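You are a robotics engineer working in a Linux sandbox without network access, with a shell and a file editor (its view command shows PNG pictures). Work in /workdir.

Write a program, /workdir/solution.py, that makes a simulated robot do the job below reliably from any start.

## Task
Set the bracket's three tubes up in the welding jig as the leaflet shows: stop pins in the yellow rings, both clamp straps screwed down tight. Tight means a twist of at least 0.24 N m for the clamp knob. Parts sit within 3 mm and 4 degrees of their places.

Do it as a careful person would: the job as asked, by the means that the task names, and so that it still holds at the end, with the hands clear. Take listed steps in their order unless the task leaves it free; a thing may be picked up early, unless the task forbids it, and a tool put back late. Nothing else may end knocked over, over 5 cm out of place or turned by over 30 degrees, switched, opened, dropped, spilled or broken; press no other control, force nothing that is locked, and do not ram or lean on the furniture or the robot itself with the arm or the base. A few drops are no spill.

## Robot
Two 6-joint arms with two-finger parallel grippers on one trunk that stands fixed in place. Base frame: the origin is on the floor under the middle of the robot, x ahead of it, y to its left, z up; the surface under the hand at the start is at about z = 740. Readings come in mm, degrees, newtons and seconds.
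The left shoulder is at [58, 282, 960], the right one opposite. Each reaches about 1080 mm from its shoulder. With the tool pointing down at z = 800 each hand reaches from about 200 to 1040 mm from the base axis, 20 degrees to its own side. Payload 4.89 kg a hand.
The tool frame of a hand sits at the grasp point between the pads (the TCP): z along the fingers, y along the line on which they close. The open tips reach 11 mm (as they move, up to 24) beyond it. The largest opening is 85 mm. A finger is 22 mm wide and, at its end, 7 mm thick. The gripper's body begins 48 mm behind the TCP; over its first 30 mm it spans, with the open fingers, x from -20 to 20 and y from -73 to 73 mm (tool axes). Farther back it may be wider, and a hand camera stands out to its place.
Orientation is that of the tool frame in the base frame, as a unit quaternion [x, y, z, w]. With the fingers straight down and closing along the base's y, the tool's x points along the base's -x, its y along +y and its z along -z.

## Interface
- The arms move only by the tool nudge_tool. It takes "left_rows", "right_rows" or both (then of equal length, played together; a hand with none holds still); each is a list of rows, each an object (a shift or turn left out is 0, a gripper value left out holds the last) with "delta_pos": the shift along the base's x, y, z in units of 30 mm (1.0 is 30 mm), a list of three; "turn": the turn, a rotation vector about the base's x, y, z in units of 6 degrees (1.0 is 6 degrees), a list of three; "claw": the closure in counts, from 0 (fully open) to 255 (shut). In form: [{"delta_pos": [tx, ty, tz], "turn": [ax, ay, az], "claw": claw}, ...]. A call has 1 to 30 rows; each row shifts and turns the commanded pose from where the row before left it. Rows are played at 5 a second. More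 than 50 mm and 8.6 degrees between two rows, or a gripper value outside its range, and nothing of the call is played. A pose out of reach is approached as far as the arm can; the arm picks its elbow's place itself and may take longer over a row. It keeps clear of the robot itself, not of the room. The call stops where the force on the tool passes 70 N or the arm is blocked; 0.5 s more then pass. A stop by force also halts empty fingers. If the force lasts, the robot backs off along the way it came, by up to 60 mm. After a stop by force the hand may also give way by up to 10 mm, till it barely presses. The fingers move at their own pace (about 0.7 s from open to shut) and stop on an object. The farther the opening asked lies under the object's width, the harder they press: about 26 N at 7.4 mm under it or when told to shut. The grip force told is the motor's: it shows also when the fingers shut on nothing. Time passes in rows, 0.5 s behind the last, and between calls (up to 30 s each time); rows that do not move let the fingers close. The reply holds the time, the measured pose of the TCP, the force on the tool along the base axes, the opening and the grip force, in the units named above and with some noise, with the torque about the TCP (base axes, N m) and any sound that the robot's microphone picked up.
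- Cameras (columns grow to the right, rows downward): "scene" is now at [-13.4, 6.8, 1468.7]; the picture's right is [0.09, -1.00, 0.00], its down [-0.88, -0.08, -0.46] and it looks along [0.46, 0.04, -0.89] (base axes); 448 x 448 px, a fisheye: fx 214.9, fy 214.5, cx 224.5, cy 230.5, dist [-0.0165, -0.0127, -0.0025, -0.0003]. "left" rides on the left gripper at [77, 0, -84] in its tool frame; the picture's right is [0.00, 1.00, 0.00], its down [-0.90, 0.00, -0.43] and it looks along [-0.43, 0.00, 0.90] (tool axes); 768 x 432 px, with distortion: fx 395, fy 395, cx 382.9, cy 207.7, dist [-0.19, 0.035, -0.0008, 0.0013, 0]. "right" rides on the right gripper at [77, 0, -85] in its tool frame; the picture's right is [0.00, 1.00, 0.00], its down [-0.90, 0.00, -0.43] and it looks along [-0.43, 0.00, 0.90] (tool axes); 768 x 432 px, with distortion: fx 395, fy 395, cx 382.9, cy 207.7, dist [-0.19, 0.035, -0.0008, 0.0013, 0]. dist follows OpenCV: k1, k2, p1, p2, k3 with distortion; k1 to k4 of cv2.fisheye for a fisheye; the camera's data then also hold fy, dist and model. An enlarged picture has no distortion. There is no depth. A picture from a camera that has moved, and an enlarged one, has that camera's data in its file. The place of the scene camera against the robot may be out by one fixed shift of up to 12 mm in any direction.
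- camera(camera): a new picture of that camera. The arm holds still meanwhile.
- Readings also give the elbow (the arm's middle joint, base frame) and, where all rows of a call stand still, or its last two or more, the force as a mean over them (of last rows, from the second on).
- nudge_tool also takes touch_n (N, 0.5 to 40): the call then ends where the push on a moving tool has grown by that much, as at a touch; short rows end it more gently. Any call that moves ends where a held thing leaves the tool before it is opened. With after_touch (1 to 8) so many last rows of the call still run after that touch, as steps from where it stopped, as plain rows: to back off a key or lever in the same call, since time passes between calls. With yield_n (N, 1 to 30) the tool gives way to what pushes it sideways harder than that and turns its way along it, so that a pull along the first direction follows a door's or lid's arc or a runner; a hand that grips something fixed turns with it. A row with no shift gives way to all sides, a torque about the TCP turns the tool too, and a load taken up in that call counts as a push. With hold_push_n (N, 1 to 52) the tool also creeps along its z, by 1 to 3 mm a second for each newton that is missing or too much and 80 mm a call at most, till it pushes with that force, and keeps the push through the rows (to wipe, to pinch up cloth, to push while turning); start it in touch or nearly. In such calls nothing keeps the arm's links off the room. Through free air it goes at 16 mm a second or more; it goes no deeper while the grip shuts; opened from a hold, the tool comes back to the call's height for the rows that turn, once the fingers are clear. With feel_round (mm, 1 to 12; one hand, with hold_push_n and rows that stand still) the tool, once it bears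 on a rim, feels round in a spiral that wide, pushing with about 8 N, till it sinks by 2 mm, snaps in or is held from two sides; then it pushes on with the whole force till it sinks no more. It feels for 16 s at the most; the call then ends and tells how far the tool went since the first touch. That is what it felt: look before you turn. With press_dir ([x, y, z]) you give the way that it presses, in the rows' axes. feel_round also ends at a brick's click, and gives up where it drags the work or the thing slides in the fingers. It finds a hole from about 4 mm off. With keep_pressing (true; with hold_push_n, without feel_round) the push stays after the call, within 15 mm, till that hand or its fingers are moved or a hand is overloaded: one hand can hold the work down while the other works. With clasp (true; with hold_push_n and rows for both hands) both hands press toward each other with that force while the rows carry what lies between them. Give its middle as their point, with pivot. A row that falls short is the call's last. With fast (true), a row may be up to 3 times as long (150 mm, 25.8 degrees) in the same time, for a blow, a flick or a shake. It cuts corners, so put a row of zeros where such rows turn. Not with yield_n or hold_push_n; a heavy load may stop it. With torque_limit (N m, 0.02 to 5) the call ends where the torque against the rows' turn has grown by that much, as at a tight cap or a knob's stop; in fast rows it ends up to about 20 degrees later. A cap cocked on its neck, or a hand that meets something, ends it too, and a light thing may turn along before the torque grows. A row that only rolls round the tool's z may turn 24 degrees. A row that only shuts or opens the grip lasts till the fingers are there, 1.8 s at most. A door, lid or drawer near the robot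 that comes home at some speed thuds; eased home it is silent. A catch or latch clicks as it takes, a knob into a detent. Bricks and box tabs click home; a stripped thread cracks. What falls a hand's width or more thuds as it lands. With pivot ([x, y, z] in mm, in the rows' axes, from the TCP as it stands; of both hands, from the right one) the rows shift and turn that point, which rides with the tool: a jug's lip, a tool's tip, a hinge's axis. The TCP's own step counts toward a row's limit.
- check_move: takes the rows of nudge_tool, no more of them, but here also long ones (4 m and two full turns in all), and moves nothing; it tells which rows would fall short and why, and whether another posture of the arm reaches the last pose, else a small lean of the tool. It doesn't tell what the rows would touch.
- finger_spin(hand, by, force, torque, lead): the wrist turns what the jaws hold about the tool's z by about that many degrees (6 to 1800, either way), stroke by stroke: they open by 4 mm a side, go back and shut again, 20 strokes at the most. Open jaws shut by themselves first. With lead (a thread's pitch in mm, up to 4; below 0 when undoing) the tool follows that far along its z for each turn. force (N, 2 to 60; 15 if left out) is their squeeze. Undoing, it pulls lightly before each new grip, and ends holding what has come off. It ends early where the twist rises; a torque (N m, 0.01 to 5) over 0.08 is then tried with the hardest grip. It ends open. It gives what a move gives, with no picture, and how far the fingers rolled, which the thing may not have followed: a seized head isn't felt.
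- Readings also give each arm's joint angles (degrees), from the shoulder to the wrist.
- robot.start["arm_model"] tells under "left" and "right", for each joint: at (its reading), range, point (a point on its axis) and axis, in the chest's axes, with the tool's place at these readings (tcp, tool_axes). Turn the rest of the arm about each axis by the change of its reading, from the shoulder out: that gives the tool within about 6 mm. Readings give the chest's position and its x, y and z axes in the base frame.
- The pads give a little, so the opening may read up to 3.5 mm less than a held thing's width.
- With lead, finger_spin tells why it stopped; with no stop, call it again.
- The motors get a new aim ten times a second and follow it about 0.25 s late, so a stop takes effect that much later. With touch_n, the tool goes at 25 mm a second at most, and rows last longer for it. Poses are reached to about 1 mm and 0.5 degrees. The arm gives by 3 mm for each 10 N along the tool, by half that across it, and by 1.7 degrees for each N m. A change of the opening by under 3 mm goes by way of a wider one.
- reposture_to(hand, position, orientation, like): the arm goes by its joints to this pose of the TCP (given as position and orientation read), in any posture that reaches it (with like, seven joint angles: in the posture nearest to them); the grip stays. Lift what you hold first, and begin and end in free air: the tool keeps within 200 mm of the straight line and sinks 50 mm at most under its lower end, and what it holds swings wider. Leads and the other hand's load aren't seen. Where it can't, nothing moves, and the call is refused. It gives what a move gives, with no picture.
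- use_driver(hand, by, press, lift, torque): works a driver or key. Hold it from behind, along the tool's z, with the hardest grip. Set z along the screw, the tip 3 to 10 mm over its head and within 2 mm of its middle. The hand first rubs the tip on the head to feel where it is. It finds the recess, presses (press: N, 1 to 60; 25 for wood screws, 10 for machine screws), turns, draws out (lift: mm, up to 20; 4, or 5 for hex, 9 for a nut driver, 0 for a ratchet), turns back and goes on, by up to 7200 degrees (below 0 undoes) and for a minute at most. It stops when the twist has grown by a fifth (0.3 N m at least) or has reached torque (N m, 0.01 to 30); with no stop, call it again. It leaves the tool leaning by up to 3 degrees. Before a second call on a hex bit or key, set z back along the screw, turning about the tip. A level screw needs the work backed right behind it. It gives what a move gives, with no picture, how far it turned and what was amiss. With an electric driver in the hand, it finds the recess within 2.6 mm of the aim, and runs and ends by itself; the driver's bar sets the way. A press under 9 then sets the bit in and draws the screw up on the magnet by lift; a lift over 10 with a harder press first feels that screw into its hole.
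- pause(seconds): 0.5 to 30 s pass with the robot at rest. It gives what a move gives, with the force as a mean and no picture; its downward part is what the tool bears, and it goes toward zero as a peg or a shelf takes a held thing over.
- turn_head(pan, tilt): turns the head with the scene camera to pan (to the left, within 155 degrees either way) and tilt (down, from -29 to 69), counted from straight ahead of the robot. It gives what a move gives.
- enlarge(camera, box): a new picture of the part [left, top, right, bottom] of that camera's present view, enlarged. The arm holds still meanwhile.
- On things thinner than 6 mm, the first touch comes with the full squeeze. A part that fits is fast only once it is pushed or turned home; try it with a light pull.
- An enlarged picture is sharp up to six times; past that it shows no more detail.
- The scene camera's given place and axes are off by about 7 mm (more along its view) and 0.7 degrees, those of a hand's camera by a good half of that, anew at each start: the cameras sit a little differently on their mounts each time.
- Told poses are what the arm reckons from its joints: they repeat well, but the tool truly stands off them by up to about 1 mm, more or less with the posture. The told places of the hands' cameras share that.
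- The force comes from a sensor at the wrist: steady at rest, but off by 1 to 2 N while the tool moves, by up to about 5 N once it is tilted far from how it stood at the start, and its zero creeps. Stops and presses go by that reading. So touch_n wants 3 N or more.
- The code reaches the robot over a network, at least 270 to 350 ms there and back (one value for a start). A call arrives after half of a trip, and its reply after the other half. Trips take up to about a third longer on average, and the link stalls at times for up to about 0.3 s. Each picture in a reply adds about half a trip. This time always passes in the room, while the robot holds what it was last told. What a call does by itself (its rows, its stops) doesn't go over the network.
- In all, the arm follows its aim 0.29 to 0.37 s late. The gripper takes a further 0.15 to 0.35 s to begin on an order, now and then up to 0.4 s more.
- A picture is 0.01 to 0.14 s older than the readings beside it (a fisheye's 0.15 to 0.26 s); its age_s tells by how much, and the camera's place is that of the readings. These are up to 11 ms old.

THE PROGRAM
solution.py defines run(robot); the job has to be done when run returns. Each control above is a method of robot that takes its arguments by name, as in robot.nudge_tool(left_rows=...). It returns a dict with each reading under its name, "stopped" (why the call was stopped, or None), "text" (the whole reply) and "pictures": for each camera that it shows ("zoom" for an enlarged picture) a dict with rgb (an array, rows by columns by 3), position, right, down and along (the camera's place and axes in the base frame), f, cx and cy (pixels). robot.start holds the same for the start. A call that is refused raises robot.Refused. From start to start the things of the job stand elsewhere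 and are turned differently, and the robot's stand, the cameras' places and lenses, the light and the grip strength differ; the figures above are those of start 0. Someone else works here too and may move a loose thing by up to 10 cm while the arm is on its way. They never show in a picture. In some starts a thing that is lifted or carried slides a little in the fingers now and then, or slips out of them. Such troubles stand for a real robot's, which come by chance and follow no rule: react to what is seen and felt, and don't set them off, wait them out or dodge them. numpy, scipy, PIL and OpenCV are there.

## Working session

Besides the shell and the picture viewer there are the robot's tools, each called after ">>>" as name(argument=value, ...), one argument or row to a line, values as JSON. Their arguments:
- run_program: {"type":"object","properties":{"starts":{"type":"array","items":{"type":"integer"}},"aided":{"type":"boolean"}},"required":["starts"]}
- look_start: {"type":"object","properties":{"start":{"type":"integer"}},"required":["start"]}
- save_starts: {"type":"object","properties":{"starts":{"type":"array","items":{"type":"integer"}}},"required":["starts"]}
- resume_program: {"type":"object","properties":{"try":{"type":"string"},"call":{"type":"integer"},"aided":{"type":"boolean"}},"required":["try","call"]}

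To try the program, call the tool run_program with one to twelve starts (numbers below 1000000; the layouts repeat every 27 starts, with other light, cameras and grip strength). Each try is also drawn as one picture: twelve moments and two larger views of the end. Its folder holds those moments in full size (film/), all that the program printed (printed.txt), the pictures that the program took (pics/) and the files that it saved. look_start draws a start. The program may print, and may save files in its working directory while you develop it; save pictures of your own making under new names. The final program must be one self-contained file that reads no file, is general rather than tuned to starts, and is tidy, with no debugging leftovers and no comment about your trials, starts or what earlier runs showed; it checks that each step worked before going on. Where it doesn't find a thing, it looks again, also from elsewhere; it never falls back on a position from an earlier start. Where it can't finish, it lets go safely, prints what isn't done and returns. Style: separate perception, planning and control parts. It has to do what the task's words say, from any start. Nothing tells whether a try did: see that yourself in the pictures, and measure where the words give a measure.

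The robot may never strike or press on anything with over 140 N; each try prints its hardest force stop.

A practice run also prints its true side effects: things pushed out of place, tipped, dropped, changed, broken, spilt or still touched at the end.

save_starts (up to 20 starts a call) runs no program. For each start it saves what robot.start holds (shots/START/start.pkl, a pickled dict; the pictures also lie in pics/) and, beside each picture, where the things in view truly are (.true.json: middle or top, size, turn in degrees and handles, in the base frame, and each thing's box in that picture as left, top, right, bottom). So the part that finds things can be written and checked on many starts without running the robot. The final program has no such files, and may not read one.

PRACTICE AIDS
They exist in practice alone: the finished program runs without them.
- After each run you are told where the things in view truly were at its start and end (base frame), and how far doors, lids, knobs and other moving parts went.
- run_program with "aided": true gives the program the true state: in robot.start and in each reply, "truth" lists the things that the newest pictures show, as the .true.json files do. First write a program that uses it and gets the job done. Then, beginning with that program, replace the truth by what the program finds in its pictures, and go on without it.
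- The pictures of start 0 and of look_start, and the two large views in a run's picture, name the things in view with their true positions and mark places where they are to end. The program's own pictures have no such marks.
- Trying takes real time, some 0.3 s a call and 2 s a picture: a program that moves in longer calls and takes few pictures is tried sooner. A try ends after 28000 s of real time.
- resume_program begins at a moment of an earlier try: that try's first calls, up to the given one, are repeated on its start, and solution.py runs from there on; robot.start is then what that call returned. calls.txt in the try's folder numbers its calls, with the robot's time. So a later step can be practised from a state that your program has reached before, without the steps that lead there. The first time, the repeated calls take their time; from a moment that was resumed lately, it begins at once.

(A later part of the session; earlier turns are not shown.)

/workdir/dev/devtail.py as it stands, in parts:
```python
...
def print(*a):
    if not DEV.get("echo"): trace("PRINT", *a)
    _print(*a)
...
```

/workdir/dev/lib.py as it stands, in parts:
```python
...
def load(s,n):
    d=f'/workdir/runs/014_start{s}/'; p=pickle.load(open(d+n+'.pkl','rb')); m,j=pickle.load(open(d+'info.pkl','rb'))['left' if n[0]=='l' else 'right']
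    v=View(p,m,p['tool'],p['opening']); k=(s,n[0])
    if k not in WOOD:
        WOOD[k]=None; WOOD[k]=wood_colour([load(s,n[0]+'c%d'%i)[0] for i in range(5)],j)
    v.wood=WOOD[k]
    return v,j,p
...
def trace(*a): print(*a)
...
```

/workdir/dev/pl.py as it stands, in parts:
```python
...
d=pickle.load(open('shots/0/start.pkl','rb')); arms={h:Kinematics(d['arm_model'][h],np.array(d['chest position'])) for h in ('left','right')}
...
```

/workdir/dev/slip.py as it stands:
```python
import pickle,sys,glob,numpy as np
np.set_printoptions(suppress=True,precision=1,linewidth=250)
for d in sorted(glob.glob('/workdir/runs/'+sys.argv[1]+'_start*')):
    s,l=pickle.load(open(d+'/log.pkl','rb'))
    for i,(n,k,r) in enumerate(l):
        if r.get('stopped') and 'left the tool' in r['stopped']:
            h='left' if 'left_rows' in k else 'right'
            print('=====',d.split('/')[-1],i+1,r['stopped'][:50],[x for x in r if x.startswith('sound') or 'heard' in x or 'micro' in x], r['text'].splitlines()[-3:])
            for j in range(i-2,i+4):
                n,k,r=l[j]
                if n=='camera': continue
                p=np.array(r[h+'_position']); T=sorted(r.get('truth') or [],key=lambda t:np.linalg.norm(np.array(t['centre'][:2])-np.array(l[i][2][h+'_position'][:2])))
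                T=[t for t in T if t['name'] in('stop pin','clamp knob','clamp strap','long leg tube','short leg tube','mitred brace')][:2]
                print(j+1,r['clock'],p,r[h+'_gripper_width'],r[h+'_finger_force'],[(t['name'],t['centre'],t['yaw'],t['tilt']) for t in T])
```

```bash
cd /workdir; python dev/sum.py 020 | cut -c1-200; python dev/slip.py 020 | cut -c1-220; cat dev/q6.py
```

```text
===== 020_start10
[228] STOP stopped in row 3 (right hand): it sank and bears again, or is held from two sides
[241] pick clamp strap [ 761.8 -378.5  752.1] 44 right False 13.8 tilt 0 corr [ 0.3  0.1 -0.3] 1.0 TRUE-this [-0.1  0.4 -0.3] yaw -0 tilt 44
[246] PRINT Trouble: the clamp strap slipped out of the fingers.
[257] PRINT Trouble: the clamp strap is no longer where it was.
[265] PRINT Trouble: the clamp strap is no longer where it was.
[273] PRINT Trouble: the clamp strap is no longer where it was.
[281] PRINT Trouble: the clamp strap is no longer where it was.
[289] PRINT Trouble: the clamp strap is no longer where it was.
[297] PRINT Trouble: the clamp strap is no longer where it was.
[305] PRINT Trouble: the clamp strap is no longer where it was.
[313] PRINT Trouble: the clamp strap is no longer where it was.
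[321] PRINT Trouble: the clamp strap is no longer where it was.
[329] PRINT Trouble: the clamp strap is no longer where it was.
[337] PRINT Trouble: the clamp strap is no longer where it was.
[338] PRINT Not done: strap on the short tube, knob on the long tube's strap, knob on the short tube's strap.
===== 020_start14
[79] in hand True 1.0 [-0.1 -0.1  0.4] [-0.1  0.1  0. ] jig [-0.   0.1  1.3] TRUE-this [-1.8 -1.  -0.5] yaw 0 tilt 1
[132] in hand True 0.83 [ 0.8 -1.9 -4. ] [-1.1  0.3 -0.6] jig [-0.1 -0.4 -0.5] TRUE-this [-0.8  1.8  4.3] yaw 1 tilt 0
[141] placed [-0.2 -2.1 -3.5] [ 1.8 -1.1 -2.5]
[215] pick stop pin [681.5 -31.4 752.7] 0 left True 12.0 tilt 50 corr [ 1.2  0.1 -0.2] 0.75 TRUE-this [-2.7 -0.3  0. ] yaw 0 tilt 90
[290] sits short tube True 0.93 [-2.   0.9  0.4] [ 0.3 -0.7 -0.1] TRUE-this [-1.  -0.3 -0.2] yaw -0 tilt 0
[304] in hand True 0.92 [ 0.1 -0.2  0.2] [ 0.1 -0.2  1.8] jig [-0.3  0.1  1.4] TRUE-this [-2.3 -1.   0.2] yaw 0 tilt 1
   screw 2169:-0.17 0.19 0.28 0.40 0.42 0.51 Fmax 13
[416] pick clamp knob [ 795.6 -385.2  752.2] 0 right True 0.3 tilt 0 corr [ 0.9 -0.3 -0. ] 0.98 TRUE-this [-2.6 -0.5 -0.1] yaw 0 tilt 0
[423] in hand True 0.81 [ 0.3 -0.4  0.1] [ 0.1 -0.1 -1.8] jig [0.1 0.4 0.7] TRUE-this [-1.4 -0.9 -0. ] yaw 0 tilt 1
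   screw 2171:-0.12 0.18 0.15 0.20 0.27 0.31 0.37 0.39 0.54 Fmax 7
[499] sits stop pin True 0.99 [ 0.3  0.7 -3.5] [-0.1 -0.  -0. ] TRUE-this [-1.1 -0.3 -0.2] yaw 0 tilt 0
[501] PRINT The bracket is set up and both knobs are tight.
===== 020_start21
[103] in hand True 0.67 [ 0.2  0.  -0.8] [ 0.5  0.  -0.1] jig [-0.3  0.7 -0.2] TRUE-this [ 0.2 -1.6  0.4] yaw -0 tilt 0
[210] pick clamp strap [ 692.7 -308.3  753.7] 13 right True 1.6 tilt 13 corr [ 0.3 -0.8  0.2] 0.97 TRUE-this [-0.   1.1 -0.9] yaw 0 tilt 10
[224] STOP stopped in row 3 (right hand): it sank and bears again, or is held from two sides
[224] placed [-0.9 -0.7  2.4] [-1.1 -0.7  1.3]
[259] sits short tube True 0.96 [-2.   0.3  0.5] [-0.2  0.  -0.5] TRUE-this [-0.5  0.9 -0.2] yaw -1 tilt 0
[259] sits stop pin True 0.96 [ 1.1  0.7 -2.9] [-0.1 -0.  -0. ] TRUE-this [ 0.6  1.  -0.2] yaw 0 tilt 0
   screw 2178:-0.19 0.25 0.18 0.10 0.33 0.43 Fmax 7
[354] in hand True 0.96 [ 0.3 -0.2  0.1] [-0.1  0.1  1.2] jig [ 0.3 -0.6  0.4] TRUE-this [-1.6  0.2 -0.1] yaw 0 tilt 1
   screw 2168:-0.16 0.16 0.19 0.26 0.27 0.37 0.41 0.47 Fmax 7
[429] sits stop pin True 0.99 [ 0.5  1.1 -2.9] [-0.1  0.1  0. ] TRUE-this [ 0.6  1.  -0.2] yaw 0 tilt 0
[430] PRINT The bracket is set up and both knobs are tight.
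===== 020_start24
[116] placed [ 0.8  1.7 -1.2] [-0.9 -3.2 -0.5]
[148] placed [-0.8 -0.3  2.1] [-1.   0.1 -2.3]
[246] pick clamp strap [ 742.3 -378.2  750.9] 38 right False 15.4 tilt 0 corr [-0.1 -0.2  0. ] 1.0 TRUE-this [0.9 0.4 0.1] yaw 0 tilt 39
[261] PRINT Trouble: the clamp strap is no longer where it was.
[274] PRINT Trouble: there is no way to grip the clamp strap.
[278] PRINT Trouble: there is no way to grip the clamp strap.
[282] PRINT Trouble: there is no way to grip the clamp strap.
[288] pick clamp strap [ 722.1 -351.3  752.6] 90 right False 15.5 tilt 0 corr [ 0.1 -0.2 -0.1] 1.0 TRUE-this [0.8 0.4 0. ] yaw 0 tilt 90
[302] PRINT Trouble: the clamp strap is no longer where it was.
[315] PRINT Trouble: there is no way to grip the clamp strap.
[321] pick clamp strap [ 721.4 -350.4  753. ] 90 right False 15.0 tilt 0 corr [-0.  -0.  -0.2] 1.0 TRUE-this [ 0.6  0.4 -0.3] yaw 1 tilt 90
[334] PRINT Trouble: the clamp strap is no longer where it was.
[347] PRINT Trouble: there is no way to grip the clamp strap.
[353] pick clamp strap [ 721.1 -350.5  753.9] 91 right False 13.8 tilt 0 corr [ 0.6 -0.3 -0.2] 1.0 TRUE-this [ 0.3  0.8 -1.2] yaw 0 tilt 90
[365] PRINT Not done: strap on the short tube, knob on the long tube's strap, knob on the short tube's strap.
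===== 020_start26
[142] in hand True 0.94 [0.  0.1 0. ] [-0.   0.3  0.2] jig [ 0.   0.2 -0.7] TRUE-this [1.9 0.1 0.3] yaw -0 tilt 0
[152] placed [-1.6 -0.6  1.2] [-0.8 -0.1 -2.3]
[236] STOP stopped in row 3 (right hand): it sank and bears again, or is held from two sides
[236] placed [ 2.  -0.4 -0.6] [ 0.7 -1.4  1.1]
[273] sits short tube True 0.93 [-1.9  0.6  1.1] [ 0.1 -0.1 -0. ] TRUE-this [0.1 0.5 0.1] yaw 0 tilt 0
[273] sits brace True 0.95 [-0.3 -0.3  4.4] [ 0.5 -0.2  0.3] TRUE-this [-0.4 -0.1  0.1] yaw 1 tilt 0
[277] sits stop pin True 0.97 [ 0.5  0.3 -2.9] [-0.1 -0.   0. ] TRUE-this [ 0.3 -0.5  0.1] yaw 0 tilt 0
   screw 2166:-0.17 0.11 0.17 0.28 0.50 Fmax 10
[412] STOP stopped in row 3 (right hand): it sank and bears again, or is held from two sides
   screw 2170:-0.15 0.11 0.15 0.24 0.31 0.43 Fmax 5
[481] sits brace True 0.98 [-0.3 -0.3  2.5] [0.1 0.  0.5] TRUE-this [-0.4 -0.1  0.1] yaw 1 tilt 0
[481] sits stop pin True 0.94 [ 0.3 -0.2 -2.6] [-0.   0.1 -0. ] TRUE-this [ 0.3 -0.5  0.1] yaw 0 tilt 0
[482] PRINT The bracket is set up and both knobs are tight.
===== 020_start3
[256] sits short tube True 0.95 [-1.9  0.2  1.2] [-0.1  0.1 -0.1] TRUE-this [ 0.2 -0.6  0.1] yaw -0 tilt 0
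[256] sits stop pin True 1.0 [ 0.8  1.1 -2.6] [-0.1 -0.   0. ] TRUE-this [ 0.  -0.7  0.1] yaw 0 tilt 0
   screw 2184:-0.22 0.27 0.37 0.42 0.55 Fmax 13
   screw 2171:-0.13 0.15 0.11 0.11 0.18 0.19 0.29 0.36 0.40 0.52 Fmax 8
[428] sits stop pin True 0.99 [ 0.3  1.2 -2.7] [-0.1  0.2  0. ] TRUE-this [ 0.  -0.7  0.1] yaw 0 tilt 0
[429] PRINT The bracket is set up and both knobs are tight.
===== 020_start5
[169] in hand True 0.95 [-0.6  0.7  0.2] [ 0.3  0.3 -0. ] jig [-0.3  0.3 -0.4] TRUE-this [ 0.9 -1.9 -0.9] yaw -0 tilt 0
[178] placed [-1.5  0.6  1.4] [ 0.3 -0.9  3.1]
[208] STOP stopped in row 3 (right hand): it sank and bears again, or is held from two sides
[208] placed [2.1 1.1 0.4] [ 2.3 -1.3 -1.5]
[234] STOP stopped in row 3 (right hand): it sank and bears again, or is held from two sides
[234] placed [ 0.5 -1.8 -1.2] [-0.3  0.2  0.6]
[241] sits clamp strap True 0.99 [ 0.4 -1.8  0. ] [-0.2 -0.2  0.4] TRUE-this [-0.2 -2.1  0.1] yaw -0 tilt 0
[270] sits brace True 0.99 [-0.2 -0.2  2.6] [ 0.1 -0.2  0.1] TRUE-this [-1.2 -0.8  0.1] yaw -0 tilt 0
[270] sits clamp strap True 0.95 [ 0.4 -2.  -0.2] [-1.2  0.1  0.3] TRUE-this [-0.2 -2.1  0.1] yaw -0 tilt 0
[284] in hand True 0.98 [ 0.4 -0.1  0.5] [ 0.1 -0.2 -0.3] jig [ 0.3 -0.8  1.1] TRUE-this [-2.2 -0.5  0.5] yaw 0 tilt 1
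   screw 2215:-0.25 0.25 0.31 0.44 Fmax 13
   screw 2172:-0.16 0.11 0.13 0.04 0.20 0.25 0.30 0.35 0.43 Fmax 8
[437] sits clamp strap True 0.95 [ 0.3 -1.9 -0.3] [-0.2  0.2  0.4] TRUE-this [-0.2 -2.1  0.1] yaw -0 tilt 0
[438] PRINT The bracket is set up and both knobs are tight.
===== 020_start8
[50] pick stop pin [ 894.  -275.7  772.2] 0 right True 3.8 tilt 30 corr [ 1.5 -0.   0.1] 1.0 TRUE-this [-3.5 -0.3 -0.8] yaw 0 tilt 0
[58] in hand True 0.99 [-0.2 -0.2 -0.2] [-0. -0.  0.] jig [0.3 0.2 1. ] TRUE-this [-2.1 -0.8 -1.3] yaw 0 tilt 0
[78] pick stop pin [ 830.5 -278.3  772.2] 0 right True 3.9 tilt 20 corr [ 1.  -0.3 -0.1] 0.99 TRUE-this [-2.5 -0.3 -0.6] yaw 0 tilt 0
[86] in hand True 1.0 [-0.2 -0.4 -0. ] [-0.1  0.   0. ] jig [0.3 0.6 0.8] TRUE-this [-2.1 -1.6 -1.1] yaw 0 tilt 0
[115] in hand True 0.66 [ 0.4 -0.  -0.5] [-0.5  0.1 -0.3] jig [-0.9 -0.9 -0.5] TRUE-this [ 0.1  0.9 -1.2] yaw 0 tilt 0
[145] in hand True 0.94 [ 0.  -0.1  0.1] [ 0.  -0.2  0.1] jig [ 0.1 -0.5 -0.3] TRUE-this [-1.7  0.5 -0.4] yaw -0 tilt 1
[197] pick stop pin [ 808.9 -347.1  772.2] 0 right True 4.2 tilt 20 corr [ 0.6 -0.3 -0.1] 0.99 TRUE-this [-2.4  0.4 -0.6] yaw 0 tilt 0
[204] in hand True 1.0 [ 0.1 -0.4  0. ] [-0.1 -0.  -0. ] jig [0.4 0.4 0.7] TRUE-this [-1.9 -0.7 -0.9] yaw 0 tilt 1
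[230] in hand True 0.99 [-0.9 -0.  -0.7] [-0.  -0.8  0.2] jig [0.3 0.1 0.6] TRUE-this [-1.5 -0.6 -1.6] yaw 0 tilt 2
[236] STOP stopped in row 3 (right hand): it sank and bears again, or is held from two sides
[259] in hand True 0.92 [ 1.  -0.5 -0.1] [ 0.   0.1 -0.1] jig [0.2 0.5 0.8] TRUE-this [-1.7 -1.2 -0.7] yaw -1 tilt 0
[273] sits short tube True 0.91 [-2.1  1.2 -0.9] [-0.3 -0.3 -0.1] TRUE-this [-1.5  0.1 -0.7] yaw -0 tilt 0
[273] sits stop pin True 0.98 [ 0.6  0.1 -2.6] [-0. -0. -0.] TRUE-this [-1.5 -1.  -0.7] yaw 0 tilt 0
[287] in hand True 0.97 [0.3 0.1 0.2] [ 0.  -0.1  0.7] jig [0.  0.1 0.7] TRUE-this [-2.2 -1.  -0.8] yaw 0 tilt 1
   screw 2173:-0.17 0.20 0.23 0.33 0.44 Fmax 11
[423] pick clamp knob [838.5 -71.4 752.7] 0 right True 0.8 tilt 10 corr [0.4 0.9 0.1] 0.93 TRUE-this [-1.9 -1.6 -0.9] yaw 0 tilt 0
[430] in hand True 0.96 [ 0.4 -0.4 -0. ] [-0.1  0.1  5.9] jig [0.2 0.4 0.3] TRUE-this [-1.8 -0.8 -0.9] yaw 0 tilt 0
   screw 2186:-0.13 0.19 0.22 0.28 0.35 0.32 0.46 Fmax 10
[507] PRINT The bracket is set up and both knobs are tight.
"""refresh failure: run:call:kindname"""
exec(open('/workdir/dev/lib.py').read())
ims=[]
for a in sys.argv[1:]:
    d,c,kn=a.split(':'); R=Run(d); cs=R.before(int(c)); V=[R.view(c) for c in cs]; sc=R.scene(cs[0])
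    def dist(p): return sum(norm(v.project(p.centre)-(384,140)) for v in V)
    part=min((p for p in sc.parts if kn in p.kind.name and not p.placed),key=dist); k=part.kind
    F=Fitter(V,sc,part); m=fit_loose(F,sc,k,part.pose)
    print(a,'was',part.centre,part.pose[:3,2],'fit',m.pose[:3,3],m.good,m.whole,m.seen,m.found,[(t['centre'],t['tilt']) for t in V[1].info['truth'] or [] if kn in t['name']])
    for v in V:
        im=v.rgb[:,:,::-1].copy(); draw(im,v,k,part.pose); draw(im,v,k,m.pose,col=(255,255,0))
        lk=cv2.cvtColor((v.likeness[k.colour]*255).astype(np.uint8),cv2.COLOR_GRAY2BGR)
        pts,n,l,px,off,cr=F.edges(k,m.pose,v,2.5)
        for q,ok in zip(v.project(pts),cr): cv2.circle(lk,tuple(np.round(q).astype(int).tolist()),1,(0,255,0) if ok else (0,0,255),-1)
        if k.colour=='steel': ims+=[im,lk]
        else: ims+=[cv2.resize(x[20:260,234:534],None,fx=1.5,fy=1.5,interpolation=cv2.INTER_CUBIC) for x in (im,lk)]
tile(ims,2 if k.colour=='steel' else 4)
```

```bash
cd /workdir; awk -F'[][]' '$2>=225' runs/020_start10/trace.txt | cut -c1-260 | head -30; echo;  awk -F'[][]' '$2>=250' runs/020_start24/trace.txt | cut -c1-260 | head -40; python - <<'EOF'
import pickle,numpy as np
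for run in ('020_start10','020_start24'):
    s,l=pickle.load(open('runs/'+run+'/log.pkl','rb')); last=None
    for i,(n,k,r) in enumerate(l,1):
        t=[(x['centre'],x['yaw'],x['tilt'],x['foot_top_z']) for x in r.get('truth') or [] if x['name']=='clamp strap' and x['centre'][1]<-330]
        if t and t!=last: print(run,i,t); last=t
EOF
```

```text
[228] STOP stopped in row 3 (right hand): it sank and bears again, or is held from two sides; the commanded pose is now the measured one
[228] placed [-1.  -0.6 -0.8] [0.7 0.  0.5]
[235] sits clamp strap True 0.99 [-1.1 -0.5 -0.2] [-0.3 -0.2 -0.3] TRUE-this [-0.7  0.6 -0.4] yaw 0 tilt 0
[235] == strap on the short tube 602.8
[241] pick clamp strap [ 761.8 -378.5  752.1] 44 right False 13.8 tilt 0 corr [ 0.3  0.1 -0.3] 1.0 TRUE-this [-0.1  0.4 -0.3] yaw -0 tilt 44
[244] close True 1.0 [17.1 76.9 25.8 78.3] [ 0.3  0.2 -0. ]
[246] PRINT Trouble: the clamp strap slipped out of the fingers.
[249] == strap on the short tube 645.5
[257] PRINT Trouble: the clamp strap is no longer where it was.
[257] == strap on the short tube 675.6
[265] PRINT Trouble: the clamp strap is no longer where it was.
[265] == strap on the short tube 708.3
[273] PRINT Trouble: the clamp strap is no longer where it was.
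[273] == strap on the short tube 740.2
[281] PRINT Trouble: the clamp strap is no longer where it was.
[281] == strap on the short tube 772.1
[289] PRINT Trouble: the clamp strap is no longer where it was.
[289] == strap on the short tube 803.6
[297] PRINT Trouble: the clamp strap is no longer where it was.
[297] == strap on the short tube 835.3
[305] PRINT Trouble: the clamp strap is no longer where it was.
[305] == strap on the short tube 868.0
[313] PRINT Trouble: the clamp strap is no longer where it was.
[313] == strap on the short tube 899.9
[321] PRINT Trouble: the clamp strap is no longer where it was.
[321] == strap on the short tube 931.1
[329] PRINT Trouble: the clamp strap is no longer where it was.
[329] == strap on the short tube 962.6
[337] PRINT Trouble: the clamp strap is no longer where it was.
[338] PRINT Not done: strap on the short tube, knob on the long tube's strap, knob on the short tube's strap.

[250] close True 1.0 [23.5 83.7 26.7 79. ] [0.2 0.2 0.2]
[257] == strap on the short tube 630.4
[261] PRINT Trouble: the clamp strap is no longer where it was.
[261] == strap on the short tube 640.5
[270] search [ 771.2 -431.1  756.4] [(' knob', [1114.0, -301.0, 752.0], 0), (' knob', [746.0, -464.0, 752.0], 0), ('strap', [720.0, -351.0, 748.0], 81)]
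[274] PRINT Trouble: there is no way to grip the clamp strap.
[274] == strap on the short tube 682.2
[278] PRINT Trouble: there is no way to grip the clamp strap.
[278] == strap on the short tube 712.0
[282] PRINT Trouble: there is no way to grip the clamp strap.
[282] == strap on the short tube 740.8
[288] pick clamp strap [ 722.1 -351.3  752.6] 90 right False 15.5 tilt 0 corr [ 0.1 -0.2 -0.1] 1.0 TRUE-this [0.8 0.4 0. ] yaw 0 tilt 90
[291] close True 1.0 [16.7 80.6 15.4 70.4] [0.2 0.3 0. ]
[298] == strap on the short tube 801.7
[302] PRINT Trouble: the clamp strap is no longer where it was.
[302] == strap on the short tube 811.8
[311] search [ 771.2 -431.1  756.4] [(' knob', [1114.0, -301.0, 752.0], 0), (' knob', [746.0, -464.0, 752.0], 0), ('strap', [719.0, -350.0, 749.0], 80)]
[315] PRINT Trouble: there is no way to grip the clamp strap.
[315] == strap on the short tube 854.1
[321] pick clamp strap [ 721.4 -350.4  753. ] 90 right False 15.0 tilt 0 corr [-0.  -0.  -0.2] 1.0 TRUE-this [ 0.6  0.4 -0.3] yaw 1 tilt 90
[323] close True 1.0 [15.5 70.6 16.7 80.7] [ 0.1  0.2 -0.1]
[330] == strap on the short tube 913.7
[334] PRINT Trouble: the clamp strap is no longer where it was.
[334] == strap on the short tube 923.6
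[343] search [ 771.2 -431.1  756.4] [(' knob', [1114.0, -301.0, 752.0], 0), (' knob', [746.0, -464.0, 752.0], 0), ('strap', [719.0, -349.0, 748.0], 80)]
[347] PRINT Trouble: there is no way to grip the clamp strap.
[347] == strap on the short tube 964.8
[353] pick clamp strap [ 721.1 -350.5  753.9] 91 right False 13.8 tilt 0 corr [ 0.6 -0.3 -0.2] 1.0 TRUE-this [ 0.3  0.8 -1.2] yaw 0 tilt 90
[357] close True 1.0 [15.6 70.7 18.4 80.8] [ 0.1  0.6 -0.2]
[365] PRINT Not done: strap on the short tube, knob on the long tube's strap, knob on the short tube's strap.
020_start10 1 [([762.0, -378.0, 752.0], 0.0, 44, [740.0, 763.0])]
020_start10 246 [([762.0, -379.0, 766.0], 0.0, 90, [754.0, 779.0])]
020_start10 247 [([762.0, -379.0, 752.0], 0.0, 90, [740.0, 765.0])]
020_start24 1 [([743.0, -378.0, 751.0], -6.0, 39, [740.0, 762.0])]
020_start24 251 [([743.0, -379.0, 753.0], -6.0, 90, [740.0, 765.0])]
020_start24 252 [([744.0, -379.0, 768.0], -6.0, 90, [755.0, 780.0])]
020_start24 253 [([723.0, -350.0, 846.0], 84.0, 90, [833.0, 859.0])]
020_start24 254 [([723.0, -351.0, 753.0], 84.0, 90, [740.0, 765.0])]
020_start24 255 [([723.0, -351.0, 752.0], 84.0, 90, [740.0, 765.0])]
020_start24 292 [([722.0, -351.0, 753.0], 84.0, 90, [740.0, 765.0])]
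020_start24 293 [([722.0, -351.0, 768.0], 84.0, 90, [755.0, 780.0])]
020_start24 294 [([721.0, -349.0, 847.0], 84.0, 90, [834.0, 859.0])]
020_start24 295 [([722.0, -350.0, 753.0], 84.0, 90, [740.0, 765.0])]
020_start24 296 [([722.0, -350.0, 752.0], 84.0, 90, [740.0, 765.0])]
020_start24 324 [([722.0, -350.0, 753.0], 83.0, 90, [740.0, 765.0])]
020_start24 325 [([722.0, -349.0, 768.0], 83.0, 90, [756.0, 781.0])]
020_start24 326 [([722.0, -350.0, 846.0], 83.0, 90, [834.0, 859.0])]
020_start24 327 [([722.0, -350.0, 753.0], 83.0, 90, [740.0, 765.0])]
020_start24 328 [([722.0, -350.0, 752.0], 83.0, 90, [740.0, 765.0])]
020_start24 359 [([722.0, -351.0, 769.0], 83.0, 90, [756.0, 781.0])]
020_start24 360 [([722.0, -351.0, 846.0], 83.0, 90, [834.0, 859.0])]
020_start24 361 [([722.0, -350.0, 753.0], 83.0, 90, [740.0, 765.0])]
020_start24 362 [([722.0, -350.0, 752.0], 83.0, 90, [740.0, 765.0])]
```

```bash
cd /workdir; cat > dev/bias.py <<'EOF'
import glob,re,sys,numpy as np,collections
np.set_printoptions(suppress=True,precision=1,linewidth=200)
D=collections.defaultdict(list)
for f in sorted(glob.glob('/workdir/runs/'+sys.argv[1]+'*/trace.txt')):
    step=None; fresh=False
    for l in open(f):
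        w=l.split()
        if len(w)<2: continue
        if w[1]=='==': step=' '.join(w[2:-1])
        if w[1]=='placed': fresh=True
        if w[1]=='sits' and fresh:
            v=[np.array([float(x) for x in m.split()]) for m in re.findall(r'\[([-\d. e+]+)\]',l)[1:]]; fresh=False
            if len(v)>2: D[step].append(np.r_[v[0],v[1][2],v[2]])
for k,v in D.items(): v=np.array(v); print(f'{k:32}',len(v),'seen',v[:,:4].mean(0),v[:,:4].std(0),'true',v[:,4:].mean(0),v[:,4:].std(0),'max',np.abs(v[:,4:6]).max(0))
EOF
python dev/bias.py '0[12][7890]_'; cat dev/p1.py; cat dev/pl.py; cat dev/exp_base.py | head -30
```

```text
stop pin for the long tube       20 seen [-0.1 -0.1 -1.6  0. ] [0.3 0.3 0.2 0.1] true [-0.2  0.2 -0. ] [0.7 0.9 0.3] max [1.5 1.7]
stop pin for the short tube      20 seen [-0.1 -0.  -1.6  0. ] [0.3 0.3 0.3 0.1] true [-0.3  0.1 -0. ] [0.7 0.5 0.3] max [1.5 1. ]
long tube                        20 seen [ 0.1  0.3 -0.3  0.1] [0.4 0.4 0.2 0.2] true [-0.3 -0.  -0. ] [0.7 0.8 0.3] max [1.5 2.1]
short tube                       20 seen [-1.2 -0.  -0.5 -0.1] [0.4 0.3 0.3 0.3] true [-0.5 -0.  -0. ] [0.7 0.8 0.3] max [1.5 1.8]
brace                            20 seen [ 0.   0.  -0.8  0.2] [0.2 0.2 0.2 0.4] true [-0.8 -0.2 -0. ] [0.8 0.7 0.3] max [2.2 1.4]
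stop pin for the brace           20 seen [ 0.2  0.1 -1.5  0. ] [0.2 0.3 0.1 0.1] true [-0.1  0.1 -0. ] [0.7 0.7 0.3] max [1.5 1.9]
strap on the long tube           20 seen [-0.3 -0.6 -0.1  0.2] [0.8 0.7 0.1 0.6] true [-0.3 -0.5 -0. ] [1.2 1.1 0.3] max [3.1 3.5]
strap on the short tube          18 seen [ 0.2  0.  -0.2  0.2] [0.5 0.5 0.2 0.2] true [-0.  -0.1 -0. ] [0.7 0.6 0.3] max [1.8 1.3]
knob on the long tube's strap    18 seen [-0.1 -0.9  0.9 27.9] [ 0.2  0.1  0.2 19.1] true [-0.7 -0.6 -0. ] [0.7 0.7 0.3] max [2.1 1.8]
knob on the short tube's strap   18 seen [-0.1 -0.1  1.  26.3] [ 0.1  0.2  0.2 23.9] true [-0.4 -0.2 -0. ] [0.7 0.5 0.3] max [1.5 1. ]
exec(open('/workdir/dev/lib.py').read())
ims=[]
for s in (0,4,6,10,14,24):
    TR=[t for c in ('scene','right','left') for t in json.load(open(f'shots/{s}/pics/000_{c}.true.json'))['things']]
    t0=time.time(); v,j,p=load(s,'rc0'); sc=Scene(j)
    Lf=find_leaflet([load(s,n)[0] for n in ('rc0','rc1','rc2','rw0')],j); t1=time.time()
    print(s,'leaflet',None if Lf is None else (apply(inverse(j),Lf[:3,3]),heading(Lf[:3,0])),round(t1-t0,1))
    if Lf is not None: sc.leaflet=LEAFLET.at(Lf)
    for h in 'rl':
        V=[load(s,h+n)[0] for n in ('w0','w1')]; discover(V,sc)
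    print('  time',round(time.time()-t1,1),'missing',[k.name for k in sc.missing()])
    for q in sc.parts: print('   ',err(q,TR))
    for n in ('rw0','lw0'):
        v=load(s,n)[0]; im=big(v,1); wire(im,v,sc.leaflet)
        for q in sc.parts: draw(im,v,q.kind,q.pose)
        ims.append(im)
    pickle.dump([(KINDS.index(q.kind),q.pose) for q in sc.parts]+[Lf],open(f'dev/scene{s}.pkl','wb'))
tile(ims[4:12],2)
exec(open('/workdir/dev/lib.py').read())
d=pickle.load(open('shots/0/start.pkl','rb')); arms={h:Kinematics(d['arm_model'][h],np.array(d['chest position'])) for h in ('left','right')}
JI=pickle.load(open('dev/jigs.pkl','rb'))
def truth_scene(s):
    th={}
    for c in ['scene','right','left']:
        for t in json.load(open(f'shots/{s}/pics/000_{c}.true.json'))['things']: th[(t['name'],tuple(t['centre']))]=t
    J=JI[s]; J=J[:3,3] if np.ndim(J)==2 else J
    jig=shift(813+50*round((J[0]-813)/50),50*round(J[1]/50),756); sc=Scene(jig)
    sc.leaflet=LEAFLET.at(jig@shift(230,0,-16))
    for t in th.values():
        k,P=true_pose(t)
        if not t['tilt']: P=set_on(k,P,754 if t['centre'][2]==758 else 740)
        elif k is PIN: P=set_on(k,frame(t['centre'])@turn('z',t['yaw'])@turn('y',90)@shift(0,0,7),740)
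        else:
            opts=[P@turn(ax,sg*t['tilt']) for sg in(1,-1) for ax in ('x' if t['tilt']>20 else 'y')]
            P=max(opts,key=lambda Q:min(f.distance(apply(Q,k.skin)).min() for f in sc.fixtures[1:])); P=set_on(k,P,740)
        sc.parts.append(Part(k,P))
    return sc
def desc(p):
    a=arms[p.hand]; T,U=p.source@p.hold,p.target@p.hold
    return f"{p.hand[0]}{'' if p.final else '*'} c{p.cost:.0f} t{angle_between(T[:3,2],-UP):.0f}/{angle_between(U[:3,2],-UP):.0f}"
if __name__=='__main__':
  for s in [int(a) for a in sys.argv[1:]] or range(27):
    sc=truth_scene(s); out=[]; t0=time.time()
    for st in STEPS:
        for it in range(3):
            c=[(plan_move(sc,arms,q,st.targets(sc.jig)),q) for q in sc.parts if q.kind is st.kind and not q.placed]
            c=[x for x in c if x[0]]
            if not c: out.append(st.name+' FAIL'); break
            p,q=min(c,key=lambda x:x[0].cost); q.pose=p.target; out.append(st.kind.name.split()[0 if st.kind.colour=='steel' else 1]+':'+desc(p))
            if p.final: q.placed=True; break
        if st.kind is KNOB and c:
            k=plan_stroke(sc,arms,q); out.append('STROKE FAIL' if k is None else f'[{k.hand[0]} {angle_between(k.hold[:3,2],-UP):.0f} {k.first-k.last}]')
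    print(s,sc.jig[:2,3].astype(int),f'{time.time()-t0:.0f}s',' '.join(out),flush=True)
import pickle,time
np.set_printoptions(suppress=True,linewidth=200,precision=2)
CAM=frame([77,0,-85],np.column_stack([[0,1,0],[-0.9018,0,-0.4323],[-0.4323,0,0.9018]]))
class H:
    def __init__(s,robot,name,st):
        s.r=robot; s.n=name; s.st=st; s.mount=np.eye(4)
        d=robot.start if 'arm_model' in robot.start else pickle.load(open('/workdir/shots/0/start.pkl','rb'))
        s.k=Kinematics(d['arm_model'][name],np.array(d['chest position']))
    def g(s,k): return s.st['last'][s.n+'_'+k]
    @property
    def T(s): return frame(s.g('position'),Rotation.from_quat(s.g('orientation')).as_matrix())
    def rep(s,tag=''):
        print(tag,'t',s.st['last']['clock'],'p',s.g('position'),'rot',difference(FINGERS_DOWN,s.T)[1],'F',s.g('wrist_force'),'M',s.g('torque'),'w',s.g('gripper_width'),s.g('finger_force'),[l[:(60 if "force on the tool changed" in l else 400)] for l in s.st['last']['text'].split('\n') if not l.startswith(('left_','right_','chest','head','clock','right joints','left joints'))] or '')
    def rows(s,rows,**kw):
        while rows:
            s.st['last']=s.r.nudge_tool(**{s.n+'_rows':rows[:30]},**kw); rows=rows[30:]
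            if s.st['last']['stopped']: break
    def path(s,P,claw=None,hold=1,step=40,**kw):
        rows=[]; T=s.T
        for Q in P:
            d,w=difference(T,Q); n=int(max(1,np.ceil(norm(d)/step),np.ceil(norm(w)/8)))
            rows+=[{'delta_pos':list(d/n/30),'turn':list(w/n/6)} for _ in range(n)]; T=Q
        rows+=[{} for _ in range(hold)]
        if claw is not None: rows=[dict(r,claw=int(claw)) for r in rows]
        s.rows(rows,**kw)
    def go(s,T,**kw): s.path([T],**kw)
    def travel(s,T,z=0,**kw):
        a=s.k.postures(s.T); b=s.k.postures(T); z=max(z,a[2],b[2]); a2=a.copy(); b2=b.copy(); a2[2]=b2[2]=z; P=[]
        for u,v in((a,a2),(a2,b2),(b2,b)):
            n=int(np.ceil(max(norm(s.k.pose(u)[:3,3]-s.k.pose(v)[:3,3])/40,np.abs(u-v)[[0,3,4,5]].sum()/7.5)))
```

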